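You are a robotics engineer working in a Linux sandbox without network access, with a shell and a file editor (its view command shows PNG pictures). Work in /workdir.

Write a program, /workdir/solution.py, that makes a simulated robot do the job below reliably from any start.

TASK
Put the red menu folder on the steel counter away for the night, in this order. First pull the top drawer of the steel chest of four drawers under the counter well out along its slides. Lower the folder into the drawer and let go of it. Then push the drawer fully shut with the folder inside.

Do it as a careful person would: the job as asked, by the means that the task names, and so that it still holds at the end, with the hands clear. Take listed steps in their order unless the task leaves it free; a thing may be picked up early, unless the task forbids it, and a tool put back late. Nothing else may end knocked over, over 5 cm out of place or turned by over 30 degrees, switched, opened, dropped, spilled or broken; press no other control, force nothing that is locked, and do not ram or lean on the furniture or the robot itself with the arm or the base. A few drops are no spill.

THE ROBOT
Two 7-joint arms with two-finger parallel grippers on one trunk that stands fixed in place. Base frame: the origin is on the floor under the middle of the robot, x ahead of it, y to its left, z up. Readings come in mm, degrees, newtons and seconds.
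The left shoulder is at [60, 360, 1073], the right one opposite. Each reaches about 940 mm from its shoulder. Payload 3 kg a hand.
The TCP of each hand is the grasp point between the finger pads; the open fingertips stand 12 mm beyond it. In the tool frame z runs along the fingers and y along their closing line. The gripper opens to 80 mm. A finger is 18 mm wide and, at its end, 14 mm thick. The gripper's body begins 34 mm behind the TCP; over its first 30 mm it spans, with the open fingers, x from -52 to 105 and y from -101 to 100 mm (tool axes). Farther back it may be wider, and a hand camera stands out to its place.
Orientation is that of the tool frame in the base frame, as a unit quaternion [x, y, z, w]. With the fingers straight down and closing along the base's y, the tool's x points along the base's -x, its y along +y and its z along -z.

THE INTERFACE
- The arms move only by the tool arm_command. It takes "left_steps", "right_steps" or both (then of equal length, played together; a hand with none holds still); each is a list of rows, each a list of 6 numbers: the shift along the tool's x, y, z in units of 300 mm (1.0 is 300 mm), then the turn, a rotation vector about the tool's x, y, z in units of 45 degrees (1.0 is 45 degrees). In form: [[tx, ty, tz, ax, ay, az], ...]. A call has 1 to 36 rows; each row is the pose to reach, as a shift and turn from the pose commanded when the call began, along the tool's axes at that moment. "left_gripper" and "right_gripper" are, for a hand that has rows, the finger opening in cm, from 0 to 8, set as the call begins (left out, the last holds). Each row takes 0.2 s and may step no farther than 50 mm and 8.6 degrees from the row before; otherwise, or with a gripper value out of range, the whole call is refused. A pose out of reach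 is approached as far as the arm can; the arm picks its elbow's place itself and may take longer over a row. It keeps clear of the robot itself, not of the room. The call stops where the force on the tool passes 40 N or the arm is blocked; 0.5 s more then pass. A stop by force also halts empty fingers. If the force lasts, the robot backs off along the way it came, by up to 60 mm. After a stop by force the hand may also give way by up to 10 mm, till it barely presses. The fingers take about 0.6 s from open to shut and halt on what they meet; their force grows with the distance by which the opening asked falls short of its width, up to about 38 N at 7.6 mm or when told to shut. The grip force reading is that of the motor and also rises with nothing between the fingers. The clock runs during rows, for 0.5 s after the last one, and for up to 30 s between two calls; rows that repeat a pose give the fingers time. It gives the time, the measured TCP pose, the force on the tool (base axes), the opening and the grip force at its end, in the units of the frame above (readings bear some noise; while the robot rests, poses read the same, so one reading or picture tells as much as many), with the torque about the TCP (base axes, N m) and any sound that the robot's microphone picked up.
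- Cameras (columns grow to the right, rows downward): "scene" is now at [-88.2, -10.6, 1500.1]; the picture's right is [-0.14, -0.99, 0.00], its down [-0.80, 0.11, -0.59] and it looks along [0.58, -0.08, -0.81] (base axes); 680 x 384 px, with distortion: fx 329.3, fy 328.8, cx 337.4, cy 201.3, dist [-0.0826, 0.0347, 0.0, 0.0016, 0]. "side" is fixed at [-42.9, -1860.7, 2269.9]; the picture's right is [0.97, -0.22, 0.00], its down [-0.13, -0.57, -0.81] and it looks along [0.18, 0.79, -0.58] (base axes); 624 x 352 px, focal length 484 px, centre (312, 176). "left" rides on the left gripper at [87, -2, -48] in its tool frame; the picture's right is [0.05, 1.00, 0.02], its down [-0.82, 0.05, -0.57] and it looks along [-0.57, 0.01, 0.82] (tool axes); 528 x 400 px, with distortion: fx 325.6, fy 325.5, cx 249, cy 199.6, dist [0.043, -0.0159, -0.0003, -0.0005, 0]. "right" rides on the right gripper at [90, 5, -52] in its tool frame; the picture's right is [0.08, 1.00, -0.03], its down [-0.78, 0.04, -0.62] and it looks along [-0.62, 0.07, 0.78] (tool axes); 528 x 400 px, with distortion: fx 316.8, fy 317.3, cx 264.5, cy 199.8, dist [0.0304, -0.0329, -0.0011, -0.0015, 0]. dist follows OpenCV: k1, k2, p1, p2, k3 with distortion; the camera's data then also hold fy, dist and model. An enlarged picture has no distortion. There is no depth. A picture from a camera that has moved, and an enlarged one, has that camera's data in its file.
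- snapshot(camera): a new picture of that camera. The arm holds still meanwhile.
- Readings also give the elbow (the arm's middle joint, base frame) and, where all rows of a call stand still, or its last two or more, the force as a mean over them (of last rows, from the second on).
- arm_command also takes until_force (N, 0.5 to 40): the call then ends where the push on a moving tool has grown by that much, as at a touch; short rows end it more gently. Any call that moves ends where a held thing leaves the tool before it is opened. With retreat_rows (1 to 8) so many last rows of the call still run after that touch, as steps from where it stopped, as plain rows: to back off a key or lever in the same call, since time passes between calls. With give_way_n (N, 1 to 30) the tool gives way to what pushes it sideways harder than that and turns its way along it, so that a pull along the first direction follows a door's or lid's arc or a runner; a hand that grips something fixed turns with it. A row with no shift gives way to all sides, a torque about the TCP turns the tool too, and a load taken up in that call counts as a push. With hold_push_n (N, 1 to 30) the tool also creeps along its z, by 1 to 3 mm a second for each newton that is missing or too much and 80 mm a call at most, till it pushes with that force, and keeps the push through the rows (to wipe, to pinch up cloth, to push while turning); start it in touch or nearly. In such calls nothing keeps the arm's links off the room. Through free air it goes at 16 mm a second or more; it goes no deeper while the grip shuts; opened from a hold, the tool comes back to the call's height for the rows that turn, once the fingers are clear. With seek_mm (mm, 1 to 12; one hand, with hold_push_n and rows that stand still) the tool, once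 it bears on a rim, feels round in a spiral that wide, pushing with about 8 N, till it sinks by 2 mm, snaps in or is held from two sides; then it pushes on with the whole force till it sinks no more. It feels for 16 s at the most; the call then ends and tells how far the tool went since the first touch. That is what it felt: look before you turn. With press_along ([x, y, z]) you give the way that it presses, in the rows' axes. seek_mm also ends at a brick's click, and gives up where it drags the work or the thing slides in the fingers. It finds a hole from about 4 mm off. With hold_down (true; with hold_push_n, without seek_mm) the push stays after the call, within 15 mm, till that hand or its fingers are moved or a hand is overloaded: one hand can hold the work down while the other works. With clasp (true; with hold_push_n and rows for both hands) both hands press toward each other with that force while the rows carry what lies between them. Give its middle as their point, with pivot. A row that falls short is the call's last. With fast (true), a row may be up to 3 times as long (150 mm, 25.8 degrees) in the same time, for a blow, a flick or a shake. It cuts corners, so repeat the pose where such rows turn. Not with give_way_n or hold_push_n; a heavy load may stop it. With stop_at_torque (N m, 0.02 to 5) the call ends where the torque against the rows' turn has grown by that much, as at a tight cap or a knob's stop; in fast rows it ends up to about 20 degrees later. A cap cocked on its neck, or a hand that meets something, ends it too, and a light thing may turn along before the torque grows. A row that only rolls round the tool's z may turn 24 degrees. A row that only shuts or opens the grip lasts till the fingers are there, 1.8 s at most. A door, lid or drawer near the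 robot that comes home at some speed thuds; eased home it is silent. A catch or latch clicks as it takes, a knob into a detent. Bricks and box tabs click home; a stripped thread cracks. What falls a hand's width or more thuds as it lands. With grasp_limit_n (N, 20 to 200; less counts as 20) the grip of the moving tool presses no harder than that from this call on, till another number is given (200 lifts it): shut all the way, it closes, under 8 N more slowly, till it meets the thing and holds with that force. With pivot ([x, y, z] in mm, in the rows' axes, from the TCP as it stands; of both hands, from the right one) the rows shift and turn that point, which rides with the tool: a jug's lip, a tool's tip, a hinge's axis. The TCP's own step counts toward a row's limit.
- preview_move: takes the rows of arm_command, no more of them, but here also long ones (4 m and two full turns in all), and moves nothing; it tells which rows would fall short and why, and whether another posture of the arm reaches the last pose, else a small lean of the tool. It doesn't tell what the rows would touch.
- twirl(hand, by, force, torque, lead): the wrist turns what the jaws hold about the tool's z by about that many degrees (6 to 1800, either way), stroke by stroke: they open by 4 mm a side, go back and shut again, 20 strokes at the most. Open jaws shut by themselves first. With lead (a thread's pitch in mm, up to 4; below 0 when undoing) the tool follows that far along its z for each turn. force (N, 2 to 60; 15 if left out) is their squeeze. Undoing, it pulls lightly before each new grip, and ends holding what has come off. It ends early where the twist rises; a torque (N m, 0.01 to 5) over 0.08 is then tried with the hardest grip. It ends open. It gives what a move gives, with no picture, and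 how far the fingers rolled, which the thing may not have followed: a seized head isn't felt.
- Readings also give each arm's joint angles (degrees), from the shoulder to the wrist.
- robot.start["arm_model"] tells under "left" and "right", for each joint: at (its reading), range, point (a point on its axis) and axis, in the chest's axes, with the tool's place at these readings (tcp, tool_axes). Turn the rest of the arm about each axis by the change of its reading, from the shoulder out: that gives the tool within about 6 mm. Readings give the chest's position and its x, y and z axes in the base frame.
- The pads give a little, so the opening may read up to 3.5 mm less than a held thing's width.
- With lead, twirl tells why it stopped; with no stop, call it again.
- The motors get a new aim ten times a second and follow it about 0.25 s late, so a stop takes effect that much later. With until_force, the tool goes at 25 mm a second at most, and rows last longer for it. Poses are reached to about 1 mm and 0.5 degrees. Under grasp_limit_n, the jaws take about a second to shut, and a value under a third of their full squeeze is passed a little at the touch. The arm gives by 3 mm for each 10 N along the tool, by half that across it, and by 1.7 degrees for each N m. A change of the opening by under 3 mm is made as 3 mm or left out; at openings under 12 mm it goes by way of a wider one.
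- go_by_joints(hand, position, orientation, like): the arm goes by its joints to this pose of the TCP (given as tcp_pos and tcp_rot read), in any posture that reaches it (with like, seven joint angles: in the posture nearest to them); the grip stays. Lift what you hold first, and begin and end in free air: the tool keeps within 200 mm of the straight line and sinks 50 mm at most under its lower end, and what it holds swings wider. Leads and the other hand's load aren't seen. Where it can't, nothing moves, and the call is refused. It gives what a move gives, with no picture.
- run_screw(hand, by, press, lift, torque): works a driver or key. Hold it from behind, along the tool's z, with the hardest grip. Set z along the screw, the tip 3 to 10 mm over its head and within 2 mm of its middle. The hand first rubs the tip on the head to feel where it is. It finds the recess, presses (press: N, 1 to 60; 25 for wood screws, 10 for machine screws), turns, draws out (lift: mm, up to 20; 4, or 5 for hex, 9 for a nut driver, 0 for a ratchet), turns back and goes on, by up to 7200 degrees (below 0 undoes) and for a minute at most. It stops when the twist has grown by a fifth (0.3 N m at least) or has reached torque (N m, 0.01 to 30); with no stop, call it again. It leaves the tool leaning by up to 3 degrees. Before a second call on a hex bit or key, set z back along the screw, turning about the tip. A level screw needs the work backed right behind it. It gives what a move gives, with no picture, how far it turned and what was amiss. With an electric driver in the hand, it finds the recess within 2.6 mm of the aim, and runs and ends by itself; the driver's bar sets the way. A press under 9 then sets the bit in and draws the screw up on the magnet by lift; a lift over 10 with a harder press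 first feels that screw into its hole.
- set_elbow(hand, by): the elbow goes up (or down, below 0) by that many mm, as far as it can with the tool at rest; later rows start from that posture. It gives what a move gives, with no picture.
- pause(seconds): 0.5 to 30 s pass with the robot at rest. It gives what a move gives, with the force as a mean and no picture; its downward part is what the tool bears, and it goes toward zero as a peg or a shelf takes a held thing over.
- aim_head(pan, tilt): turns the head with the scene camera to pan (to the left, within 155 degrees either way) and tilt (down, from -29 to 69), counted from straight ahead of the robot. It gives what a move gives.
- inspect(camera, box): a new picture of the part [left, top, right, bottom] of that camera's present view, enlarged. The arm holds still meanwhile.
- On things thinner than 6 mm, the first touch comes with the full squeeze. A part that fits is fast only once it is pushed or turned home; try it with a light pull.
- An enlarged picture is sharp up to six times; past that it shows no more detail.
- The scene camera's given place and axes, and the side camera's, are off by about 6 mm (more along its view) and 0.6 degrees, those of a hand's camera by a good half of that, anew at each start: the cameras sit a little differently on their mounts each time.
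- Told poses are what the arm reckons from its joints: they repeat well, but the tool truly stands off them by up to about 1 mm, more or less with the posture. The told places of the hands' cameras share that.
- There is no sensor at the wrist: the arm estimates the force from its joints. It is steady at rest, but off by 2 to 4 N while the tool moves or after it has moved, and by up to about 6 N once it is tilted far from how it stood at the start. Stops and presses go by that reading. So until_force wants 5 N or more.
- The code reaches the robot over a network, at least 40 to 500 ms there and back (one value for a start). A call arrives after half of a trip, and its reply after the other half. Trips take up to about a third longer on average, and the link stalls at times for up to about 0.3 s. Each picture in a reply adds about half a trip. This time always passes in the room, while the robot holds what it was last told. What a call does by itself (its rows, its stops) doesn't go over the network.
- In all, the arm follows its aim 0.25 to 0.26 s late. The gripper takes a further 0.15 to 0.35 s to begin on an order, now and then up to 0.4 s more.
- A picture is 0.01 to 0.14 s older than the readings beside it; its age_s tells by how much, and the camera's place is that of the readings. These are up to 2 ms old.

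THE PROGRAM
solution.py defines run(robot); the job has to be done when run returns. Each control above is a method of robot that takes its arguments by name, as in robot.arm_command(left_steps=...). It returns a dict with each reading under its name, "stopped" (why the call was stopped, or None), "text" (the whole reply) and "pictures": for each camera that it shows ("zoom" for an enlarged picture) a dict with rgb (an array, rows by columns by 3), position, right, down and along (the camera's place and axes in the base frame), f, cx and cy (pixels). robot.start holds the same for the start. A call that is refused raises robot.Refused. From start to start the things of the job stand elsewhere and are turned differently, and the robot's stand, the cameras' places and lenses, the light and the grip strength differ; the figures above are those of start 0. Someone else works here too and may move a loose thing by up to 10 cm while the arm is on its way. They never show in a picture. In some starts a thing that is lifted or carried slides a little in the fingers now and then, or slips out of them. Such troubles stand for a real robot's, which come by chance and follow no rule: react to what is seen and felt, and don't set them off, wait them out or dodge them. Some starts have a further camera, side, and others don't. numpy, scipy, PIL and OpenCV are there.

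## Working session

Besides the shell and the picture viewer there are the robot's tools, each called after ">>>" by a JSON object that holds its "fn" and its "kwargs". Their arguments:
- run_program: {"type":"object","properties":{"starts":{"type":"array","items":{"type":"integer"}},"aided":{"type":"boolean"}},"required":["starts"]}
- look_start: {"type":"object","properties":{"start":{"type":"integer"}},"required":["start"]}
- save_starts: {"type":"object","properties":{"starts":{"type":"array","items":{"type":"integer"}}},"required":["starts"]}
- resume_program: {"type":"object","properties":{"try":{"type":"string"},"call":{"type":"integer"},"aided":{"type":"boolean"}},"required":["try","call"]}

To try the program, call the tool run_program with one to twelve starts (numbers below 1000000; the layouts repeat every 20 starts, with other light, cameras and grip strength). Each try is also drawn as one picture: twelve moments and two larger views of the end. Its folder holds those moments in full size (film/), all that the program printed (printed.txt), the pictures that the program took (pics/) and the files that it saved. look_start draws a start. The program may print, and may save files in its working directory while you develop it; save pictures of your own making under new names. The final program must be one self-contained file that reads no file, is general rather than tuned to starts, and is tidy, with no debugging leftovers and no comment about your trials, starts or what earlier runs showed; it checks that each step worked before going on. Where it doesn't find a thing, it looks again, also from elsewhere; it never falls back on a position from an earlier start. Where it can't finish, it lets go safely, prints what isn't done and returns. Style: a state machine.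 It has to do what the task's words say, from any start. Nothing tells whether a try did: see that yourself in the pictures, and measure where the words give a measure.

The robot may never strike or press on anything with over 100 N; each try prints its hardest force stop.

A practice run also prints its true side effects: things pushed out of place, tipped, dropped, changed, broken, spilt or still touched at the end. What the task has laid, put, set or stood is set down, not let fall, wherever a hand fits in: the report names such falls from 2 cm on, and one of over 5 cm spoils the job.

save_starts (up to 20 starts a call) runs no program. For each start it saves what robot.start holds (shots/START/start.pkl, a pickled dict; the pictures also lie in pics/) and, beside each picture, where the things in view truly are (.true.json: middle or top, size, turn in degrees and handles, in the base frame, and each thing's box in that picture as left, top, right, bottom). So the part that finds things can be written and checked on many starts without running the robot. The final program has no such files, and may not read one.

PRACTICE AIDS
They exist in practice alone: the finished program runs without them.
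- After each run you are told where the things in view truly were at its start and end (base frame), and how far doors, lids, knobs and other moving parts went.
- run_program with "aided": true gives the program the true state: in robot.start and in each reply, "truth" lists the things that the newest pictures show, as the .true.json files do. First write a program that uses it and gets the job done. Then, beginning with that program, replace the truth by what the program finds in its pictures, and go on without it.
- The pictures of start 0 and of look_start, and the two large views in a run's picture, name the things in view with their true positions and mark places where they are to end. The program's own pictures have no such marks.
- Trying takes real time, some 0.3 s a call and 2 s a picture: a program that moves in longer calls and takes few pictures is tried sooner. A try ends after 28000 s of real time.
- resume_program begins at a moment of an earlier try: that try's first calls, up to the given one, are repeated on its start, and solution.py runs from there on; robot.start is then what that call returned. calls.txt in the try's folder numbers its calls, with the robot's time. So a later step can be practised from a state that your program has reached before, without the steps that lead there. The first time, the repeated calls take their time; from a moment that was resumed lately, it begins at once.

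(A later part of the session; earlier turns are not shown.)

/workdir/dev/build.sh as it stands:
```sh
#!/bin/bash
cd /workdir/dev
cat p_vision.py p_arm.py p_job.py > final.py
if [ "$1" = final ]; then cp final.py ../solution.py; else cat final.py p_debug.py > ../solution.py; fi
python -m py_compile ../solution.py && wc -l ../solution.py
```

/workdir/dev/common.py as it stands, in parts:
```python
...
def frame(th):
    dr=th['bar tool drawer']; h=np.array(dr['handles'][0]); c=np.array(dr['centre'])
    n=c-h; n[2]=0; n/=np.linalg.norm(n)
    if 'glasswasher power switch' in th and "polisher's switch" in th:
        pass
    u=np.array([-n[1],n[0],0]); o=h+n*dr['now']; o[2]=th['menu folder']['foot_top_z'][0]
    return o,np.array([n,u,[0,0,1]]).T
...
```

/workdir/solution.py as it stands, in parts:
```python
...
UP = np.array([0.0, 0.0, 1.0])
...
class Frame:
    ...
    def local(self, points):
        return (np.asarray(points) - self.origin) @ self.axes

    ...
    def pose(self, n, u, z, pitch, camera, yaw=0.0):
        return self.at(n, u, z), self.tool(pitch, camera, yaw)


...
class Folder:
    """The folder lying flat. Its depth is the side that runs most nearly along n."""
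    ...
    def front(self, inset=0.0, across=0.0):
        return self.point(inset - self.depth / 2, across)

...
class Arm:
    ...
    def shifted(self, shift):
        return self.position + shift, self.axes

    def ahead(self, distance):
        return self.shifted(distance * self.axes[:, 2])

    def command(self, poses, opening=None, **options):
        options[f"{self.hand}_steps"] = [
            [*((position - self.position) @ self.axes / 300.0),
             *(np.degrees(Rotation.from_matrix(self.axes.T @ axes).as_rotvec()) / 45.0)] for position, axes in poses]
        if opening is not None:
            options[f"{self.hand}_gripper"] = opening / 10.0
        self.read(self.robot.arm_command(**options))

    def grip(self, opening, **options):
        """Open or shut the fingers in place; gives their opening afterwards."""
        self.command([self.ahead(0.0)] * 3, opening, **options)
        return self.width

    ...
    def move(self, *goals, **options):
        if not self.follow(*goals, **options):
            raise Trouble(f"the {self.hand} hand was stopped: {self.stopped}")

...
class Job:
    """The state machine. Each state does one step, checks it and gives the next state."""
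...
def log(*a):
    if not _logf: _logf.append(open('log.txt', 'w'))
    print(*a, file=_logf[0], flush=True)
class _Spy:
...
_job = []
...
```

```bash
cd /workdir; for r in 004_start0 005_start0 006_start0 007_start0 008_start3 ; do echo "=== $r"; tail -42 runs/$r/solution.py | cut -c1-170; tail -12 runs/$r/printed.txt | cut -c1-200; done | head -230
```

```text
=== 004_start0
        s.read(r); s.p,s.R=np.array(p,float),R; s.show(tag); return r
def truth(r):
    return {t['name']:t for t in r['truth']}
def frame(th):
    dr=th['bar tool drawer']; h=np.array(dr['handles'][0]); c=np.array(dr['centre'])
    n=c-h; n[2]=0; n/=np.linalg.norm(n)
    u=np.array([-n[1],n[0],0]); o=h+n*dr['now']; o[2]=h[2]+132.6
    return o,np.array([n,u,[0,0,1]]).T
def run(robot):
    th=truth(robot.start); o,F=frame(th); n,u,z=F.T
    W=lambda a,b,c:o+F@np.array([a,b,c],float)
    h=np.array(th['bar tool drawer']['handles'][0]); now=th['bar tool drawer']['now']
    L=Arm(robot,'left'); Rr=Arm(robot,'right')
    def ori(t,side=-1):
        t=np.radians(t); return tool(n*np.cos(t)-z*np.sin(t),u*side)
    Rr.to(Rr.p+np.array([-100,-150,100]),tag='park')
    L.joints(h-n*120+z*60,ori(25),[60,55,-20,115,-125,50,-90],'pre')
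    L.path([(h-n*50,ori(15)),(h+n*2,ori(15))],grip=45,tag='at')
    L.to(L.p,grip=0,hold=3,tag='grip')
    L.path([(W(-100,0,-132.6),ori(15)),(W(-230,0,-132.6),ori(30))],step=20,turn=3,tag='pull')
    L.to(L.p,grip=45,hold=3,tag='open')
    L.path([(W(-262,0,-114),ori(30)),(W(-270,0,20),ori(50)),(W(-189,0,20),ori(90)),(W(-189,0,-68),ori(90))],tag='over')
    L.to(L.p,grip=0,hold=3,tag='grip2')
    L.to(W(-357,0,-68),step=20,tag='pull2')
    L.to(L.p,grip=60,hold=3,tag='open')
    L.to(W(-357,0,100),tag='up')
    L.to(np.array([350,480,1100.]),tag='park')
    r=robot.snapshot(camera='scene'); print(r['truth'])
    robot.inspect(camera='scene',box=[100,60,440,330])
    robot.snapshot(camera='side')
    Rr.to(W(-250,-50,200),ori(90),tag='look')
    robot.snapshot(camera='right')
    Rr.to(W(-300,-50,100),ori(50),tag='look')
    robot.snapshot(camera='right')
    Rr.to(W(0,-110,200),ori(80),tag='look')
    robot.snapshot(camera='right')
    Rr.to(W(80,-98,55),ori(80),grip=0,tag='above')
    Rr.to(W(80,-98,15),step=8,until_force=6,tag='touch')
    print(Rr.last['text'].split('\n')[0:3])
    Rr.to(Rr.p-n*25,step=5,hold_push_n=8,tag='drag')
    Rr.to(Rr.p+z*50,tag='up')
    r=robot.snapshot(camera='right'); print([t for t in r['truth'] if 'folder' in t['name']])
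up left t 27.2 p [272.9  40.5 960.3] err [-0.1 -0.2  0.7] 0.2 F [-0.3  0.2  0.3] T [ -9.  12. -13.] w 60.1 gf 0.0 q [ -70.   31.  123.  155.  -35.   49. -183.] stop None [] []
park left t 30.5 p [ 331.5  372.9 1066.3] err [ -18.5 -107.1  -33.7] 0.2 F [-0.3 -1.3  0.9] T [ 20.  11. -26.] w 60.1 gf 0.0 q [-104.   99.  130.  156.  -55.  114. -209.] stop None [] []
[{'name': 'bar tool drawer', 'centre': [452.0, 55.0, 704.0], 'handles': [[227.0, 37.0, 727.0]], 'moves': 'slides', 'axis': [-1.0, -0.08, 0.0], 'now': 402.8, 'shut_open': [0.0, 484.0]}, {'name': 'menu 
look right t 34.9 p [ 383.5   -0.3 1059.6] err [-0.1  0.3  0. ] 0.3 F [-1.3  0.1  0.5] T [-13. -13.  -7.] w 79.9 gf 0.0 q [ 34. -10.  13. 132.   2.  58. -48.] stop None [] []
look right t 37.2 p [334.4  -5.2 959.5] err [ 0.6 -0.6 -0.1] 0.3 F [-1.   1.5  1.4] T [-46.  55. -19.] w 79.9 gf 0.0 q [ 11. -16.  45. 155. -64.  22.  20.] stop None [] []
look right t 40.2 p [ 637.2  -40.9 1059.3] err [-0.4 -0.4 -0.3] 0.1 F [-0.5  2.   0.7] T [-49.  11. -15.] w 79.9 gf 0.0 q [ 10.  16.  22. 102. -13.  54. -57.] stop None [] []
above right t 42.3 p [717.2 -21.9 915.4] err [0.8 0.3 0.8] 0.1 F [-0.6 -0.2  0.1] T [-10.  22. -24.] w 0.0 gf 28.4 q [ 14.  40.  17.  87. -20.  46. -55.] stop None [] []
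touch right t 44.2 p [716.6 -22.  895.1] err [ 0.2  0.2 20.5] 0.1 F [-1.6  0.1  0.7] T [-14.   1.  -9.] w 0.0 gf 28.5 q [ 14.  42.  16.  88. -21.  44. -54.] stop stopped in row 4 (right hand): the for
['time: 44.2', 'left_tcp_pos: [331.7, 372.5, 1066.3]', 'left_tcp_rot: [0.735, -0.678, -0.002, 0.001]']
drag right t 45.8 p [695.  -24.2 895.1] err [ 3.3 -0.2  0. ] 0.4 F [4.9 2.6 9. ] T [-19.  46. -20.] w 0.0 gf 28.6 q [ 14.  38.  17.  94. -22.  41. -53.] stop None [] []
up right t 47.0 p [692.9 -24.5 939.2] err [-2.1 -0.3 -5.9] 0.4 F [-0.8  1.2  0. ] T [-25.  24. -27.] w 0.0 gf 28.8 q [ 13.  34.  18.  94. -20.  46. -54.] stop None [] []
[{'name': 'menu folder', 'centre': [738.0, -23.0, 871.0], 'size': [299.0, 200.0, 20.0], 'yaw': 2.0, 'tilt': 0, 'foot_top_z': [860.0, 881.0]}]
=== 005_start0
        poses+=[poses[-1]]*hold
        while poses:
            part,poses=poses[:36],poses[36:]
            rows=[np.r_[s.R.T@(p-s.p)/300,Rot.from_matrix(s.R.T@R).as_rotvec()/(np.pi/4)].tolist() for p,R in part]
            a={s.h+'_steps':rows}; a.update(kw)
            if grip is not None: a[s.h+'_gripper']=grip/10
            r=s.r.arm_command(**a); s.read(r); s.p,s.R=part[-1]
            s.show(tag)
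            if sync or r['stopped'] or 'hold_push_n' in kw or 'give_way_n' in kw:
                s.p,s.R=s.mp.copy(),s.mR.copy()
                if r['stopped']: break
        return r
    def to(s,p,R=None,**kw): return s.path([(np.array(p,float),s.R if R is None else R)],**kw)
    def joints(s,p,R,like,tag=''):
        r=s.r.go_by_joints(hand=s.h,position=list(map(float,p)),orientation=Rot.from_matrix(R).as_quat().tolist(),like=list(map(float,like)))
        s.read(r); s.p,s.R=np.array(p,float),R; s.show(tag); return r
def truth(r):
    return {t['name']:t for t in r['truth']}
def frame(th):
    dr=th['bar tool drawer']; h=np.array(dr['handles'][0]); c=np.array(dr['centre'])
    n=c-h; n[2]=0; n/=np.linalg.norm(n)
    u=np.array([-n[1],n[0],0]); o=h+n*dr['now']; o[2]=h[2]+132.6
    return o,np.array([n,u,[0,0,1]]).T
def run(robot):
    a=np.radians(4.6); n=np.array([np.cos(a),np.sin(a),0]); u=np.cross(Z,n); z=Z; o=np.array([629,69,860.]); F=np.array([n,u,z]).T
    W=lambda a,b,c:o+F@np.array([a,b,c],float)
    Rr=Arm(robot,'right')
    def ori(t,yaw=0,side=-1):
        t=np.radians(t); Y=rodr(Z,np.radians(yaw)); return Y@tool(n*np.cos(t)-z*np.sin(t),u*side)
    def tr(tag):
        r=robot.snapshot(camera='side'); print('   ',tag,[(((np.array(t['centre'])-o)@F).round(),t['yaw'],t['tilt'],t['foot_top_z']) for t in r['truth'] if 'folder' in t[
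    c=np.array([738,-23,870.5]); b=np.radians(2); d=np.array([np.cos(b),np.sin(b),0]); g=c-d*(149.5-27)
    Rr.path([(W(-50,-98,150),ori(70)),(W(-110,-98,100),ori(10,-2.6)),(g-d*70,ori(0,-2.6))],grip=60,tag='pre')
    robot.snapshot(camera='right')
    Rr.to(g,step=12,tag='in')
    robot.snapshot(camera='right')
    Rr.to(g,grip=0,hold=4,tag='grip'); tr('gripped')
    Rr.to(g+z*30,step=8,hold=3,tag='lift'); tr('lifted')
    robot.snapshot(camera='right')
    Rr.to(g+z*60,step=8,hold=3,tag='lift'); tr('lifted')
    robot.pause(seconds=3);tr('waited')
    robot.snapshot(camera='right')
pre right t 51.8 p [546.1 -29.  870.3] err [ 0.5  0.7 -0.2] 0.4 F [-2.   0.9 -2.1] T [-3. 68. -1.] w 59.7 gf 0.0 q [  35.   31.   12.  134. -136.   83.   76.] stop None [] []
in right t 54.1 p [615.9 -27.1 870.5] err [0.3 0.2 0. ] 0.4 F [-2.5  0.4 -3.5] T [-21.  48. -13.] w 59.7 gf 0.1 q [  32.   35.    8.  124. -141.   77.   74.] stop None [] []
grip right t 56.4 p [615.7 -27.1 870.6] err [0.1 0.2 0.1] 0.3 F [-2.5  0.4 -3.6] T [-20.  47. -24.] w 20.5 gf 37.4 q [  32.   35.    8.  124. -141.   77.   74.] stop None [] []
    gripped [(array([ 101., -100.,   11.]), 2.0, 0, [860.0, 881.0])]
lift right t 58.6 p [615.7 -26.7 900.5] err [0.1 0.6 0. ] 0.2 F [-0.9  1.1 -5.6] T [ -7. 100. -35.] w 20.5 gf 37.9 q [  32.   31.    9.  126. -141.   74.   72.] stop None [] []
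    lifted [(array([ 101., -100.,   40.]), 2.0, 0, [889.0, 911.0])]
lift right t 61.2 p [615.1 -26.9 930.4] err [-0.5  0.4 -0.1] 0.2 F [-1.7  2.3 -5.9] T [-15.  78. -57.] w 20.5 gf 38.3 q [  32.   26.    9.  127. -140.   72.   70.] stop None [] []
    lifted [(array([ 100., -100.,   70.]), 2.0, 0, [918.0, 941.0])]
    waited [(array([ 100., -100.,   69.]), 2.0, 0, [918.0, 941.0])]
=== 006_start0
                if r['stopped']: break
        return r
    def to(s,p,R=None,**kw): return s.path([(np.array(p,float),s.R if R is None else R)],**kw)
    def joints(s,p,R,like,tag=''):
        r=s.r.go_by_joints(hand=s.h,position=list(map(float,p)),orientation=Rot.from_matrix(R).as_quat().tolist(),like=list(map(float,like)))
        s.read(r); s.p,s.R=np.array(p,float),R; s.show(tag); return r
def truth(r):
    return {t['name']:t for t in r['truth']}
def frame(th):
    dr=th['bar tool drawer']; h=np.array(dr['handles'][0]); c=np.array(dr['centre'])
    n=c-h; n[2]=0; n/=np.linalg.norm(n)
    u=np.array([-n[1],n[0],0]); o=h+n*dr['now']; o[2]=h[2]+132.6
    return o,np.array([n,u,[0,0,1]]).T
def run(robot):
    a=np.radians(4.6); n=np.array([np.cos(a),np.sin(a),0]); u=np.cross(Z,n); z=Z; o=np.array([629,69,860.]); F=np.array([n,u,z]).T
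    W=lambda a,b,c:o+F@np.array([a,b,c],float)
    Rr=Arm(robot,'right')
    def ori(t,yaw=0,side=-1):
        t=np.radians(t); Y=rodr(Z,np.radians(yaw)); return Y@tool(n*np.cos(t)-z*np.sin(t),u*side)
    def tr(tag):
        r=robot.snapshot(camera='side'); print('   ',tag,[(((np.array(t['centre'])-o)@F).round(),t['yaw'],t['tilt'],t['foot_top_z']) for t in r['truth'] if 'folder' in t[
    Lf=299; ins=27; T=21
    def held(nf,uu,zf,t):
        R=ori(t); up=np.cross(R[:,2],u); 
        return W(nf,uu,zf)-R[:,2]*(Lf-ins)+up*T/2,R
    far=139; fl=-202
    Rr.path([held(150,-100,25,8),held(30,-100,25,22),held(-25,-60,20,28),held(-25,-40,-65,28),held(far-30,-40,fl+25,28)],step=25,turn=4,tag='in'); tr('in')
    Rr.to(*held(far,-40,fl+10,27),step=10,tag='low'); tr('low')
    Rr.to(*held(far,-40,fl-3,27),step=4,hold=2,tag='down'); tr('down')
    Rr.to(Rr.p,grip=80,hold=4,tag='open'); tr('open')
    robot.snapshot(camera='right')
    def lower(h,t):
        R=ori(t); up=np.cross(R[:,2],u); r=Lf-ins+4
        C=W(far-np.sqrt(r*r-h*h),-40,fl+h)
        return C+up*40,R
    Rr.path([lower(70,38),lower(45,50)],step=8,turn=3,tag='lower'); tr('l1')
    Rr.path([lower(23,60)],step=6,turn=3,tag='lower'); tr('l2')
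    robot.snapshot(camera='right')
    for i in range(4):
        Rr.to(Rr.p-n*10,step=3,tag='back'); tr('b')
    robot.snapshot(camera='right')
    Rr.path([(Rr.p+z*250,ori(70))],tag='up'); tr('up')
lower right t 81.6 p [533.   22.2 700.9] err [ 1.9  1.2 -0.1] 0.3 F [-1.2  1.3  0.9] T [-30.  56. -26.] w 79.9 gf 0.8 q [  25.   49.   12.  109. -103.   22.   34.] stop None [] []
    l2 [(array([  -4.,  -39., -177.]), 5.0, 6, [658.0, 708.0])]
back right t 83.5 p [522.8  21.7 700.8] err [ 1.6  1.5 -0.2] 0.3 F [ 0.4  1.7 -2.3] T [-26.  35. -31.] w 79.9 gf 0.0 q [  25.   48.   12.  110. -104.   23.   36.] stop None [] []
    b [(array([ -13.,  -39., -177.]), 5.0, 6, [658.0, 708.0])]
back right t 85.3 p [512.5  20.3 701. ] err [1.3 0.9 0. ] 0.3 F [-0.7  2.4 -0.1] T [-30.  32. -19.] w 79.9 gf 0.2 q [  26.   47.   13.  112. -106.   23.   38.] stop None [] []
    b [(array([ -23.,  -39., -177.]), 5.0, 6, [658.0, 708.0])]
back right t 86.9 p [503.   19.3 700.9] err [ 1.8  0.7 -0.1] 0.3 F [-0.1 -0.1 -1.7] T [ -2.  37. -23.] w 79.9 gf 0.6 q [  26.   46.   13.  113. -106.   24.   40.] stop None [] []
    b [(array([ -33.,  -38., -177.]), 5.0, 6, [658.0, 708.0])]
back right t 88.6 p [492.6  19.  700.4] err [ 1.3  1.2 -0.6] 0.3 F [-0.2  1.3 -1.9] T [-31.  28. -15.] w 79.9 gf 0.1 q [  26.   46.   13.  115. -107.   24.   42.] stop None [] []
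    b [(array([ -43.,  -38., -178.]), 5.0, 6, [658.0, 707.0])]
up right t 91.4 p [491.6  17.3 950.5] err [ 0.3 -0.5 -0.5] 0.6 F [-1.8  0.8  0.4] T [-16.  17. -27.] w 79.9 gf 0.0 q [  8.  10.  33. 131. -38.  28. -22.] stop None [] []
    up [(array([ -49.,  -39., -192.]), 6.0, 0, [658.0, 678.0])]
=== 007_start0
    return o,np.array([n,u,[0,0,1]]).T
def run(robot):
    a=np.radians(4.6); n=np.array([np.cos(a),np.sin(a),0]); u=np.cross(Z,n); z=Z; o=np.array([629,69,860.]); F=np.array([n,u,z]).T
    W=lambda a,b,c:o+F@np.array([a,b,c],float)
    Rr=Arm(robot,'right')
    def ori(t,yaw=0,side=-1):
        t=np.radians(t); Y=rodr(Z,np.radians(yaw)); return Y@tool(n*np.cos(t)-z*np.sin(t),u*side)
    def tr(tag):
        r=robot.snapshot(camera='side')
        for t in r['truth']:
            if 'folder' in t['name']:
                al=np.radians(t['tilt']); 
                print('   ',tag,((np.array(t['centre'])-o)@F).round(),t['yaw'],t['tilt'],t['foot_top_z'],'edge z in tool ~%.1f'%((np.array(t['centre'])-Rr.mp)@Rr.mR[:,2]-
    Lf=299; T=21
    def held(nf,uu,zf,t,ins=27):
        R=ori(t); up=np.cross(R[:,2],u); 
        return W(nf,uu,zf)-R[:,2]*(Lf-ins)+up*T/2,R
    far=139; fl=-202
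    Rr.path([held(150,-100,25,10),held(30,-100,25,30),held(-35,-60,20,45),held(-50,-40,-60,60),held(-70,-40,fl+20,75)],step=25,turn=4,tag='in'); tr('in')
    Rr.to(*held(-70,-40,fl-10,75),step=5,until_force=6,tag='down'); tr('down')
    Rr.to(Rr.p,grip=27,hold=3,tag='loosen'); tr('loose')
    Rr.to(Rr.p+Rr.R[:,2]*25,step=5,until_force=6,tag='palm'); tr('palm')
    robot.snapshot(camera='right')
    print('L est',(Rr.mp[2]+34*np.sin(np.radians(75))-10.5*np.cos(np.radians(75))-658)/np.sin(np.radians(75)))
    Rr.to(Rr.mp-Rr.R[:,2]*32,step=8,tag='draw'); tr('drawn')
    Rr.to(Rr.p,grip=0,hold=3,tag='regrip'); tr('regrip')
    robot.snapshot(camera='right')
    nf0=(Rr.mp+Rr.mR[:,2]*(Lf-2)-np.cross(Rr.mR[:,2],u)*T/2-o)@F; print(nf0)
    Rr.path([held(np.interp(t,[26,45,75],[far,60,nf0[0]]),-40,fl,t,2) for t in np.arange(72,25,-3.5)],step=25,turn=4,tag='lay'); tr('lay')
    Rr.to(Rr.p,grip=80,hold=4,tag='open'); tr('open')
    robot.snapshot(camera='right')
    def lower(h,t):
        R=ori(t); up=np.cross(R[:,2],u); r=Lf
        C=W(far-np.sqrt(r*r-h*h),-40,fl+h)
        return C+up*40,R
    Rr.path([lower(70,36),lower(40,45)],step=8,turn=3,tag='lower'); tr('l1')
    Rr.path([lower(25,50),lower(22,60)],step=6,turn=3,tag='lower'); tr('l2')
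    robot.snapshot(camera='right')
    for i in range(3):
        Rr.to(Rr.p-n*10,step=3,tag='back'); tr('b')
    robot.snapshot(camera='right')
    Rr.path([(Rr.p+z*250,ori(70))],tag='up'); tr('up')
lower right t 89.8 p [503.3  18.6 725.8] err [-0.3 -0.2 -0.5] 0.3 F [-3.   1.1 -0.9] T [ -5.  52. -18.] w 79.9 gf 0.5 q [  51.   42.   -8.  116. -120.   26.   67.] stop None [] []
    l1 [  -3.  -40. -174.] 5.0 7 [658.0, 714.0] edge z in tool ~-32.3
lower right t 92.2 p [507.6  18.9 700.1] err [-0.5 -0.2  0.1] 0.2 F [-0.4  0.   0.6] T [-19.  32. -19.] w 79.5 gf 0.1 q [  47.   47.  -10.  111. -100.   10.   44.] stop None [] []
    l2 [  -1.  -40. -192.] 5.0 0 [658.0, 678.0] edge z in tool ~-59.9
back right t 94.1 p [497.9  17.8 700.4] err [-0.2 -0.5  0.4] 0.1 F [0.7 1.3 1.3] T [-23.  44.  -8.] w 79.5 gf 0.0 q [  48.   46.  -10.  112. -101.   11.   47.] stop None [] []
    b [  -1.  -40. -192.] 5.0 0 [658.0, 678.0] edge z in tool ~-54.7
back right t 95.7 p [487.9  17.2 700.1] err [-0.2 -0.3  0.1] 0.1 F [ 0.2  1.2 -1. ] T [-27.  38. -33.] w 79.5 gf 0.1 q [  48.   45.  -10.  114. -103.   12.   49.] stop None [] []
    b [  -1.  -40. -192.] 5.0 0 [658.0, 678.0] edge z in tool ~-50.0
back right t 97.4 p [477.8  17.  699.9] err [-0.4  0.3 -0.1] 0.2 F [-0.5  1.5  0.2] T [-28.  36. -17.] w 79.5 gf 0.0 q [  49.   45.   -9.  115. -104.   12.   51.] stop None [] []
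    b [  -1.  -40. -192.] 5.0 0 [658.0, 678.0] edge z in tool ~-45.0
up right t 100.2 p [477.8  16.8 949.4] err [-0.4  0.1 -0.6] 0.2 F [-1.   1.  -0.3] T [-29.  32. -47.] w 79.5 gf 0.0 q [ 30.   8.  12. 133. -32.  27. -26.] stop None [] []
    up [  -1.  -40. -192.] 5.0 0 [658.0, 678.0] edge z in tool ~167.4
=== 008_start3
            rows=[np.r_[s.R.T@(p-s.p)/300,Rot.from_matrix(s.R.T@R).as_rotvec()/(np.pi/4)].tolist() for p,R in part]
            a={s.h+'_steps':rows}; a.update(kw)
            if grip is not None: a[s.h+'_gripper']=grip/10
            r=s.r.arm_command(**a); s.read(r); s.p,s.R=part[-1]
            s.show(tag)
            if sync or r['stopped'] or 'hold_push_n' in kw or 'give_way_n' in kw:
                s.p,s.R=s.mp.copy(),s.mR.copy()
                if r['stopped']: break
        return r
    def to(s,p,R=None,**kw): return s.path([(np.array(p,float),s.R if R is None else R)],**kw)
    def joints(s,p,R,like,tag=''):
        r=s.r.go_by_joints(hand=s.h,position=list(map(float,p)),orientation=Rot.from_matrix(R).as_quat().tolist(),like=list(map(float,like)))
```

```bash
cd /workdir; grep -n -A7 "STATE take_folder" runs/029_start40/log.txt | cut -c1-220; grep "=>" runs/029_start40/log.txt; sed -n 36,48p runs/029_start40/calls.txt | cut -c1-150;  grep -n -A7 "STATE take_folder" runs/029_start2/log.txt | cut -c1-220
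```

```text
51:STATE take_folder
52-   38 t76 R  4 [ -94.  -101.9  270.9] pitch 70 F [2.6 0.6 0.6] w 80.0 g 0.1 q [  16   -6   20  121  -11   47 -144]    | in tool [ 90.   3. 309.] tilt 0 foot 0 D396.5
53-   39 go_by_joints   folder [  95.3 -102.1   11.4] yaw 0 tilt 0 size [299.0, 200.0, 20.0] drawer 396.5
54-   40 t83 R  7 [ -82.2 -101.    10.8] pitch -0 F [-0.5  1.8  0.4] w 60.1 g 0.1 q [  34   30   10  135 -142   82   77] {'right_gripper': 6.0}   | in tool [  2.   1. 178.] tilt 0 foot 0 D396.5
55-   41 t86 R  8 [ -23.2 -101.2   10.3] pitch 0 F [-1.   1.3 -1.2] w 60.1 g 0.1 q [  32   34    8  126 -146   76   76] {'until_force': 8.0}   | in tool [  2.  -1. 118.] tilt 0 foot 0 D396.5
56-   42 t88 R  3 [ -23.2 -101.4   10.8] pitch 0 F [1.  2.5 0. ] w 20.3 g 22.7 q [  32   34    8  126 -146   76   76] {'right_gripper': 0.0}   | in tool [  2.  -1. 119.] tilt 0 foot 0 D396.5
57-   43 t90 R  4 [ -23.7 -101.6   35.2] pitch 0 F [-1.6  3.6 -3.4] w 20.3 g 21.7 q [  31   30    8  128 -146   73   74]    | in tool [  2.   0. 119.] tilt 0 foot 22 D396.5
58-   44 pause {'seconds': 0.5}  folder [  95.3 -102.1   34.4] yaw 0 tilt 0 size [299.0, 200.0, 20.0] drawer 396.5 opener [-151.  213.] -90
  => frame err [ 16.9 -10.7   0.4] yaw err 0.12 opening None
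  => from above: own frame [ -38.    18.  -132.6] true frame [ -21.1    7.2 -132.2]
  => frame err [4.9 1.2 3. ] yaw err 0.47 opening 25.746365280816175
  => frame err [4.9 1.2 0.2] yaw err 0.47 opening 400.93255455686324
  => folder [124.1 -96.6] yaw -0.1 size 293.1 195.3
  => folder [  94.4 -100. ] yaw -0.0 size 292.6 195.2
36 73.9 s arm_command
37 74.1 s snapshot
38 75.8 s arm_command
39 81.2 s go_by_joints
40 83.4 s arm_command
41 86.4 s arm_command
42 88.2 s arm_command
43 89.8 s arm_command
44 91.0 s pause
45 93.8 s arm_command
46 99.3 s arm_command
47 105.7 s arm_command
48 112.0 s arm_command
63:STATE take_folder
64-   47 t83 R  4 [ -99.  -139.5  269.5] pitch 70 F [1.  0.2 0.2] w 79.9 g 0.1 q [  10  -14    9  131   -6   44 -158]    | in tool [ 84.   5. 306.] tilt 0 foot -1 D398.3
65-   48 go_by_joints   folder [  84.8 -144.9   10.4] yaw -1 tilt 0 size [289.0, 206.0, 21.0] drawer 398.3
66-   49 t90 R  6 [ -86.5 -140.2   10.1] pitch -0 F [-0.7  2.1  0.3] w 59.9 g 0.1 q [  28   24   -1  146 -152   82   86] {'right_gripper': 6.0}   | in tool [  1.  -0. 171.] tilt 0 foot -1 D398.3
67-   50 t93 R  8 [ -27.4 -141.8    9.6] pitch 0 F [-1.1  2.1  2.1] w 59.9 g 0.1 q [  26   29   -3  136 -156   76   85] {'until_force': 8.0}   | in tool [  1.  -1. 112.] tilt 0 foot -1 D398.3
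68-   51 t96 R  3 [ -27.3 -142.2   10.2] pitch 0 F [-1.8  1.7  2.1] w 20.4 g 30.1 q [  26   29   -3  136 -155   76   85] {'right_gripper': 0.0}   | in tool [ -0.  -0. 112.] tilt 0 foot -1 D398.3
69-   52 t97 R  4 [ -27.4 -142.1   34.4] pitch 0 F [ 0.6  1.7 -3.8] w 20.4 g 30.0 q [  26   24   -3  138 -155   73   84]    | in tool [ -0.   0. 112.] tilt 0 foot 22 D398.3
70-   53 pause {'seconds': 0.5}  folder [  84.8 -144.9   33.4] yaw -1 tilt 0 size [289.0, 206.0, 21.0] drawer 398.3 opener [-122.  227.] -79
```

```bash
cd /workdir/dev; cat > x3.sh <<'E0'
# usage: x3.sh file.py  -> solution.py = build + experiment (defines exp(job, spy))
cd /workdir/dev; ./build.sh >/dev/null
cat $1 >> ../solution.py
cat >> ../solution.py <<'E'
def true_folder(spy):
    f = spy.th['menu folder']; fr = spy.true; c = fr.local(f['centre']); y = (f['yaw'] - fr.yaw + 90) % 180 - 90; s = f['size']
    return Folder(c[0], c[1], y, s[0], s[1]) if abs(y) < 45 else Folder(c[0], c[1], (y + 45) % 90 - 45, s[1], s[0])
def run(robot):
    spy=_Spy(robot); job=Job(spy); _job.append(job); spy.state='lower_folder'
    if spy.true is None: spy.snapshot(camera='scene')
    job.frame=spy.true; job.opening=spy.th['bar tool drawer']['now']; job.folder=true_folder(spy)
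    try:
        exp(job, spy)
    except Trouble as t: print(t)
    robot.pause(seconds=1)
E
E0
chmod +x x3.sh; cat > /tmp/e.py <<'E'
def exp(job, spy):
    arm=job.arm; f=job.folder; frame=job.frame
    def lp(inset): return frame.pose(*f.front(inset), 10.3, 0, "right", f.yaw)
    for d in (10, 7, 4, 2, 0):
        f = true_folder(spy)
        log('DEPTH', d)
        arm.grip(40); arm.move(lp(d), step=8.0); arm.grip(0)
        arm.move(arm.shifted(25*UP), step=8.0); arm.command([arm.ahead(0)]*10)
        arm.move(lp(d), step=8.0)
    arm.grip(40)
    f = true_folder(spy)
    for d in (28, 31, 34, 37, 40):
        arm.move(lp(d), step=4.0)
E
./x3.sh /tmp/e.py
```

```text
(no output)
```

>>> {"fn": "resume_program", "kwargs": {"try": "029_start40", "call": 41, "aided": true}}

```text
start 40: the program ran to its end; ended at 148 s after 37 calls; force stops 0; side effects: none; picture: runs/031_start40/film.png
truly, at the start (base frame, mm): bar tool drawer middle [827.0, 85.0, 704.0], slid to 26.9 (shut 0.0, open 484.0); menu folder middle [761.0, -19.0, 871.0], turned 5.0 degrees; highball glass middle [736.0, -253.0, 933.0], turned -79.0 degrees; tumbler middle [820.0, -296.0, 913.0], turned 130.0 degrees; polisher's switch middle [667.0, 203.0, 903.0], turned to -0.0 degrees (shut 0.0, open 50.0); polishing brush middle [792.0, 213.0, 1034.0], turned to 0.0 degrees (shut 0.0, open 360.0); beer glass middle [762.0, -413.0, 935.0], turned 77.0 degrees; glasswasher power switch middle [698.0, -304.0, 767.0], turned to 50.0 degrees (shut 0.0, open 50.0); glasswasher programme dial middle [711.0, -404.0, 760.0], turned to -0.0 degrees (shut 0.0, open 90.0); orange middle [805.0, -548.0, 895.0], turned 104.0 degrees
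truly, at the end (base frame, mm): bar tool drawer middle [459.0, 55.0, 704.0], slid to 396.5 (shut 0.0, open 484.0); menu folder middle [737.0, -25.0, 871.0], turned 5.0 degrees; bar tool drawer top [572.0, 65.0, 658.0], turned -85.0 degrees; polisher's switch middle [667.0, 203.0, 903.0], turned to -0.0 degrees (shut 0.0, open 50.0); highball glass middle [736.0, -253.0, 933.0], turned -79.0 degrees; glasswasher power switch middle [698.0, -304.0, 767.0], turned to 50.0 degrees (shut 0.0, open 50.0); tumbler middle [820.0, -296.0, 913.0], turned 130.0 degrees; polishing brush middle [792.0, 213.0, 1034.0], turned to 0.0 degrees (shut 0.0, open 360.0); glasswasher programme dial middle [711.0, -404.0, 760.0], turned to -0.0 degrees (shut 0.0, open 90.0); bottle opener middle [461.0, 269.0, 659.0], turned -85.0 degrees; beer glass middle [762.0, -413.0, 935.0], turned 77.0 degrees; coaster drawer middle [854.0, 87.0, 526.0], slid to 0.0 (shut 0.0, open 484.0)
truly, parts that move: bar tool drawer slides from 0 (shut) to 484 (open) mm: 26.9 at the start, 26.5 to 396.5 on the way, 396.5 at the end; polisher's switch turns from 0 (shut) to 50 (open) degrees: -0 at the start, -0 to -0 on the way, -0 at the end; polishing brush turns from 0 (shut) to 360 (open) degrees: 0 at the start, 0 to 0 on the way, 0 at the end; glasswasher power switch turns from 0 (shut) to 50 (open) degrees: 50 at the start, 50 to 50 on the way, 50 at the end; glasswasher programme dial turns from 0 (shut) to 90 (open) degrees: -0 at the start, -0 to -0 on the way, -0 at the end; coaster drawer slides from 0 (shut) to 484 (open) mm: 0 at the start, 0 to 0 on the way, 0 at the end; lid of the olive well turns from 0 (shut) to 95 (open) degrees: -0 at the start, -0 to -0 on the way, -0 at the end; lid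 of the cherry well turns from 0 (shut) to 95 (open) degrees: -0 at the start, -0 to -0 on the way, -0 at the end
```

```bash
cd /workdir; cat runs/$(ls runs | tail -1)/log.txt | sed -e 's/q \[[^]]*\]//' | cut -c1-200
```

```text
DEPTH 10
    1 t88 R  3 [ -23.8 -100.5   10.3] pitch 0 F [-1.2  1.4 -0.9] w 40.2 g 0.0  {'right_gripper': 4.0}   | in tool [  3.  -1. 119.] tilt 0 foot 0 D396.5
    2 t89 R  3 [ -44.3 -102.5   10.7] pitch 0 F [ 1.8  2.6 -0.1] w 40.2 g 0.0     | in tool [ -0.  -1. 139.] tilt 0 foot 0 D396.5
    3 t91 R  3 [ -44.3 -102.9   11. ] pitch 0 F [-0.5  2.3  2.7] w 20.3 g 21.9  {'right_gripper': 0.0}   | in tool [ -1.  -1. 139.] tilt 0 foot 0 D396.5
    4 t93 R  4 [ -44.3 -102.7   35.4] pitch 0 F [-0.3  1.9 -3.5] w 20.3 g 21.8     | in tool [ -0.   1. 140.] tilt 0 foot 23 D396.5
    5 t96 R 10 [ -44.4 -102.5   35.5] pitch 0 F [-1.   2.1 -3.4] w 20.3 g 21.9     | in tool [ -0.   1. 139.] tilt 0 foot 23 D396.5
    6 t97 R  4 [ -44.3 -102.5   10.8] pitch -0 F [ 0.5  2.2 -0.8] w 20.3 g 21.8     | in tool [ -0.  -0. 140.] tilt 0 foot 0 D396.5
DEPTH 7
    7 t99 R  3 [ -44.3 -102.5    9.7] pitch -0 F [0.5 2.4 0.8] w 40.6 g 0.2  {'right_gripper': 4.0}   | in tool [ -0.  -1. 140.] tilt 0 foot 0 D396.5
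    8 t100 R  1 [ -47.1 -102.9   10.8] pitch 0 F [1.5 4.4 0. ] w 40.6 g 0.1     | in tool [ -1.  -1. 143.] tilt 0 foot 0 D396.5
    9 t102 R  3 [ -47.  -102.9   10.8] pitch 0 F [0.8 4.3 0.3] w 20.3 g 22.1  {'right_gripper': 0.0}   | in tool [ -1.  -1. 143.] tilt 0 foot 0 D396.5
   10 t103 R  4 [ -46.7 -103.4   36. ] pitch 0 F [-0.5  3.1 -2.8] w 20.3 g 21.4     | in tool [ -1.  -0. 143.] tilt 0 foot 23 D396.5
   11 t106 R 10 [ -46.7 -103.4   35.7] pitch 0 F [-0.2  3.3 -2.6] w 20.3 g 21.9     | in tool [ -1.   0. 143.] tilt 0 foot 23 D396.5
   12 t107 R  4 [ -46.9 -102.5   10.8] pitch -0 F [1.  3.1 0.8] w 20.3 g 22.0     | in tool [ -1.  -0. 143.] tilt 0 foot 0 D396.5
DEPTH 4
   13 t109 R  3 [ -46.9 -102.6   10.7] pitch -0 F [0.1 1.6 1.9] w 40.6 g 0.2  {'right_gripper': 4.0}   | in tool [ -0.   0. 143.] tilt 0 foot 0 D396.5
   14 t110 R  1 [ -48.8 -101.3    9.9] pitch 0 F [1.5 1.9 0.7] w 40.6 g 0.0     | in tool [ -0.  -2. 145.] tilt 0 foot 0 D396.5
   15 t112 R  3 [ -48.6 -101.    10.8] pitch 0 F [0.3 2.4 2.1] w 20.3 g 22.1  {'right_gripper': 0.0}   | in tool [  0.  -1. 145.] tilt 0 foot 0 D396.5
   16 t113 R  4 [ -49.  -101.4   34.6] pitch 0 F [ 0.6  2.4 -1.8] w 20.3 g 22.1     | in tool [ -0.   1. 145.] tilt 1 foot 21 D396.5
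   17 t116 R 10 [ -49.1 -100.9   34.4] pitch 0 F [-0.4  2.5 -2.4] w 20.3 g 21.8     | in tool [  0.   0. 145.] tilt 1 foot 21 D396.5
   18 t118 R  4 [ -49.6 -102.    11. ] pitch -0 F [ 1.6  2.1 -1.6] w 20.3 g 21.9     | in tool [  0.   0. 145.] tilt 0 foot 0 D396.5
DEPTH 2
   19 t119 R  3 [ -49.6 -102.1   11. ] pitch -0 F [-0.1  1.9  1.2] w 40.2 g 0.0  {'right_gripper': 4.0}   | in tool [  0.   0. 145.] tilt 0 foot 0 D396.5
   20 t120 R  1 [ -52.1 -103.4   10.4] pitch 0 F [0.9 3.1 0.7] w 40.2 g 0.0     | in tool [ -0.  -1. 147.] tilt 0 foot 0 D396.5
   21 t122 R  3 [ -51.7 -102.3   11.1] pitch 0 F [-0.2  2.   2. ] w 20.3 g 22.0  {'right_gripper': 0.0}   | in tool [  1.  -1. 147.] tilt 0 foot 0 D396.5
   22 t124 R  4 [ -52.4 -103.4   34.7] pitch 0 F [-0.3  2.8 -4.1] w 20.3 g 22.1     | in tool [  1.   0. 147.] tilt 1 foot 21 D396.5
   23 t126 R 10 [ -52.1 -103.3   34.5] pitch 0 F [-0.1  2.8 -4.2] w 20.3 g 22.1     | in tool [  1.   0. 147.] tilt 1 foot 21 D396.5
   24 t128 R  4 [ -53.1 -102.2   10.8] pitch -0 F [ 0.4  1.8 -0.3] w 20.3 g 22.0     | in tool [  1.   0. 147.] tilt 0 foot 0 D396.5
DEPTH 0
   25 t130 R  3 [ -53.  -102.    10.9] pitch -0 F [-0.3  2.2  0.5] w 40.2 g 0.0  {'right_gripper': 4.0}   | in tool [  0.   0. 148.] tilt 0 foot 0 D396.5
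   26 t131 R  1 [ -54.9 -102.6   10. ] pitch -0 F [ 0.5  3.4 -0.5] w 40.2 g 0.0     | in tool [ -0.  -1. 150.] tilt 0 foot 0 D396.5
   27 t132 R  3 [ -55.2 -102.3   10.9] pitch 0 F [0.5 3.4 1.8] w 20.3 g 22.3  {'right_gripper': 0.0}   | in tool [  0.  -1. 149.] tilt 0 foot 0 D396.5
   28 t134 R  4 [ -55.  -102.4   35.1] pitch -0 F [ 1.4  2.1 -2.6] w 20.3 g 21.6     | in tool [  0.   2. 150.] tilt 1 foot 21 D396.5
   29 t137 R 10 [ -54.9 -102.3   34.9] pitch -0 F [ 1.2  2.4 -2.8] w 20.3 g 21.5     | in tool [  0.   2. 150.] tilt 1 foot 21 D396.5
   30 t138 R  4 [ -55.7 -102.6   11.3] pitch -1 F [1.1 3.7 1.2] w 20.3 g 22.1     | in tool [ -0.   1. 150.] tilt 0 foot 0 D396.5
   31 t140 R  3 [ -55.6 -102.5   11.2] pitch -0 F [0.8 3.1 1.6] w 40.2 g 0.0  {'right_gripper': 4.0}   | in tool [  0.   0. 150.] tilt 0 foot 0 D396.5
   32 t142 R  8 [ -28.3 -102.7    9.2] pitch -0 F [-0.5  3.7 -0.8] w 40.2 g 0.1     | in tool [ -0.  -2. 122.] tilt 0 foot 0 D396.5
   33 t143 R  1 [ -24.1 -102.4   11.5] pitch 0 F [-1.4  4.7  0.2] w 40.2 g 0.1     | in tool [ -0.  -1. 118.] tilt 0 foot 0 D396.5
   34 t144 R  1 [ -21.5 -102.6    9.6] pitch -0 F [-2.1  4.2  1.6] w 40.2 g 0.0     | in tool [ -0.  -2. 115.] tilt 0 foot 0 D396.5
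   35 t145 R  1 [ -18.4 -101.8   10.5] pitch -0 F [-1.   2.6 -0.1] w 40.2 g 0.1     | in tool [  1.  -1. 115.] tilt 0 foot 0 D396.5
   36 t146 R  1 [ -15.4 -103.    10.4] pitch -0 F [-1.8  2.3  1. ] w 40.2 g 0.0     | in tool [ -0.  -1. 115.] tilt 0 foot 0 D396.5
```

```bash
cd /workdir/dev; cat kin.py; cat common.py; cat a8.py | head -60
```

```text
import numpy as np
from scipy.spatial.transform import Rotation as Rot
def rodr(a,t):
    x,y,z=a; c,s=np.cos(t),np.sin(t); C=1-c
    return np.array([[c+x*x*C,x*y*C-z*s,x*z*C+y*s],[y*x*C+z*s,c+y*y*C,y*z*C-x*s],[z*x*C-y*s,z*y*C+x*s,c+z*z*C]])
class Kin:
    def __init__(s,start,hand):
        m=start['arm_model'][hand]; c=np.array(start['chest position'])
        s.q0=np.array(m['at']); s.lim=np.array(m['range']); s.pt=np.array(m['point'])+c
        s.ax=np.array(m['axis']); s.ax/=np.linalg.norm(s.ax,axis=1)[:,None]
        s.tcp=np.array(m['tcp'])+c; s.R0=Rot.from_quat(start[hand+'_tcp_rot']).as_matrix()
    def fk(s,q):
        R=np.eye(3); t=np.zeros(3); P=[];A=[]
        for i in range(7):
            P.append(R@s.pt[i]+t); A.append(R@s.ax[i])
            r=rodr(s.ax[i],np.radians(q[i]-s.q0[i])); t=t+R@(s.pt[i]-r@s.pt[i]); R=R@r
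        return R@s.tcp+t,R@s.R0,np.array(P),np.array(A)
    def ik(s,p,R,q,it=80,margin=3):
        q=np.array(q,float)
        for _ in range(it):
            x,Rr,P,A=s.fk(q)
            e=np.r_[(p-x)/300,Rot.from_matrix(R@Rr.T).as_rotvec()]
            if np.abs(e).max()<1e-3: return q
            J=np.r_[np.cross(A,x-P).T/300,A.T]
            d=J.T@np.linalg.solve(J@J.T+2e-3*np.eye(6),e); d*=min(1,0.4/np.abs(d).max())
            q=np.clip(q+np.degrees(d),s.lim[:,0]+margin,s.lim[:,1]-margin)
        return None
    def margin(s,q): return min((q-s.lim[:,0]).min(),(s.lim[:,1]-q).min())
def tool(z,x):
    z=np.array(z,float); z/=np.linalg.norm(z); x=np.array(x,float); x=x-z*(x@z); x/=np.linalg.norm(x)
    return np.array([x,np.cross(z,x),z]).T
import pickle,json,glob,numpy as np,cv2
from PIL import Image
def load(s):
    d=pickle.load(open(f'/workdir/shots/{s}/start.pkl','rb'))
    th={}
    for f in glob.glob(f'/workdir/shots/{s}/pics/*.true.json'):
        for t in json.load(open(f))['things']: th[t['name']]=t
    return d,th
def frame(th):
    dr=th['bar tool drawer']; h=np.array(dr['handles'][0]); c=np.array(dr['centre'])
    n=c-h; n[2]=0; n/=np.linalg.norm(n)
    if 'glasswasher power switch' in th and "polisher's switch" in th:
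        pass
    u=np.array([-n[1],n[0],0]); o=h+n*dr['now']; o[2]=th['menu folder']['foot_top_z'][0]
    return o,np.array([n,u,[0,0,1]]).T
def K(p): return np.array([[p['f'],0,p['cx']],[0,p.get('fy',p['f']),p['cy']],[0,0,1.]])
def Rc(p): return np.array([p['right'],p['down'],p['along']],float)
def proj(p,X):
    X=np.atleast_2d(np.array(X,float)); c=(X-np.array(p['position']))@Rc(p).T
    return cv2.projectPoints(c,np.zeros(3),np.zeros(3),K(p),np.array(p.get('dist',[0]*5),float))[0][:,0]
def ray(p,uv):
    uv=np.atleast_2d(np.array(uv,float))
    q=cv2.undistortPoints(uv[:,None],K(p),np.array(p.get('dist',[0]*5),float))[:,0]
    return np.c_[q,np.ones(len(q))]@Rc(p)
def onz(p,uv,z):
    r=ray(p,uv); o=np.array(p['position']); return o+r*((z-o[2])/r[:,2:3])
def loadpic(path):
    p=json.load(open(path.replace('.png','.json'))); p['rgb']=np.array(Image.open(path).convert('RGB')); return p
def ortho(p,org,ex,ey,xr,yr,res=1.0,grid=50):
    xs=np.arange(xr[0],xr[1],res*np.sign(xr[1]-xr[0])); ys=np.arange(yr[0],yr[1],res*np.sign(yr[1]-yr[0]))
    X=org+xs[None,:,None]*ex+ys[:,None,None]*ey
    c=(X-np.array(p['position']))@Rc(p).T
    a=c[...,0]/c[...,2]; b=c[...,1]/c[...,2]; d=p.get('dist',[0]*5); r2=a*a+b*b
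    k=1+d[0]*r2+d[1]*r2*r2
    u=p['f']*(a*k+2*d[2]*a*b+d[3]*(r2+2*a*a))+p['cx']; v=p.get('fy',p['f'])*(b*k+d[2]*(r2+2*b*b)+2*d[3]*a*b)+p['cy']
    u[(c[...,2]<10)|(r2>2)]=-99
    im=cv2.remap(p['rgb'],u.astype('f4'),v.astype('f4'),cv2.INTER_CUBIC)
    if grid:
        for i,x in enumerate(xs):
            if abs(x/grid-round(x/grid))*grid<res/2:
                im[::6,i]=(0,255,0)
                if round(x)%(2*grid)==0: cv2.putText(im,'%d'%round(x),(i+2,10),0,0.35,(255,255,0))
        for j,y in enumerate(ys):
            if abs(y/grid-round(y/grid))*grid<res/2:
                im[j,::6]=(0,255,0); cv2.putText(im,'%d'%round(y),(2,j-2),0,0.35,(255,255,0))
    return im
def tile(ims,cols,out):
    w=max(i.shape[1] for i in ims); h=max(i.shape[0] for i in ims); rows=(len(ims)+cols-1)//cols
    W=np.zeros((h*rows,w*cols,3),'u1')
    for k,i in enumerate(ims): W[(k//cols)*h:(k//cols)*h+i.shape[0],(k%cols)*w:(k%cols)*w+i.shape[1]]=i if i.ndim==3 else i[...,None]
    Image.fromarray(W).save(out)
import sys
from final import *
from common import load,frame as tf
from kin import Kin
np.set_printoptions(precision=0,suppress=True,linewidth=220)
def track(k,q,poses):
    out=[]; 
    for p,R in poses:
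        for it in range(30):
            x,Rr,P,A=k.fk(q); e=np.r_[(p-x)/300,Rotation.from_matrix(R@Rr.T).as_rotvec()]
            J=np.r_[np.cross(A,x-P).T/300,A.T]; Ji=J.T@np.linalg.inv(J@J.T+1e-3*np.eye(6))
            g=np.clip(35-(q-k.lim[:,0]),0,None)-np.clip(35-(k.lim[:,1]-q),0,None)
            d=np.degrees(Ji@e)+(np.eye(7)-Ji@J)@g*(0.1 if it<4 else 0)
            q=np.clip(q+d*min(1,15/np.abs(d).max()),k.lim[:,0],k.lim[:,1])
            if it>4 and np.abs(e).max()<2e-3: break
        if np.abs(e).max()>1e-2: return None
        out.append(q)
    return np.array(out)
class J(Job):
    def __init__(s,fr,op,fo): s.frame=fr; s.opening=op; s.folder=fo
hand=sys.argv[1]
for s in [0,1,3,5,9,10,12,14,15,17]:
    d,th=load(s); o,F=tf(th); fr=Frame(o,np.degrees(np.arctan2(F[1,0],F[0,0]))); k=Kin(d,hand); op=th['bar tool drawer']['now']
    D=203 if s==3 else 286; j=J(fr,op,Folder(D/2-58,-135,0,D,489-D))
    if hand=='left':
        way=[fr.pose(-200,30,130,35,'left',15),fr.pose(-op-140,45,-70,30,'left',15),j.handle_pose(op,45),j.handle_pose(op)]+j.handle_path(200); j.opening=200
        way+=[j.handle_pose(200,40),j.over_handle(),j.panel_pose(200,40),j.panel_pose(200),j.panel_pose(j.widest_opening())]
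        likes=[[70,0,-20,140,-110,50,85],[20,0,20,140,-110,50,85],[-20,0,20,140,110,50,-150],[0,0,0,140,0,-20,90]]
    else:
        way=[fr.pose(-130,-135,200,20,'right'),fr.pose(-100,-135,10,0,'right'),fr.pose(-30,-135,10,0,'right'),j.held_pose(130,-135,25,12,28),j.held_pose(30,-135,25,30,28),j.held_pose(-35,-90,20,45,28),j.held_pose(-55,-40,-60,60,28),j.held_pose(-80,-40,-202,75,28),j.held_pose(50,-40,-202,45,2),j.held_pose(D-155,-40,-202,27,2),fr.pose(-125,-40,-150,41,'right'),fr.pose(-125,-40,-160,60,'right')]
        likes=[[32,20,8,130,-141,70,74],[-20,20,20,130,141,70,-200],[-30,10,40,130,100,60,-170],[60,20,-20,130,-100,60,30]]
    poses=between(way[0],way,25,5)
    for like in likes:
        q=k.ik(*way[0],like)
        if q is None: print(s,'no ik',like); continue
        Q=track(k,q,poses)
        if Q is None: print(s,q,'stuck'); continue
        m=np.minimum(Q-k.lim[:,0],k.lim[:,1]-Q).min(0)
        print(s,q,'margin',m,'q6min %.0f'%Q[:,5].min(),'jump %.0f'%np.abs(np.diff(Q,axis=0)).max(),'end',Q[-1])
```

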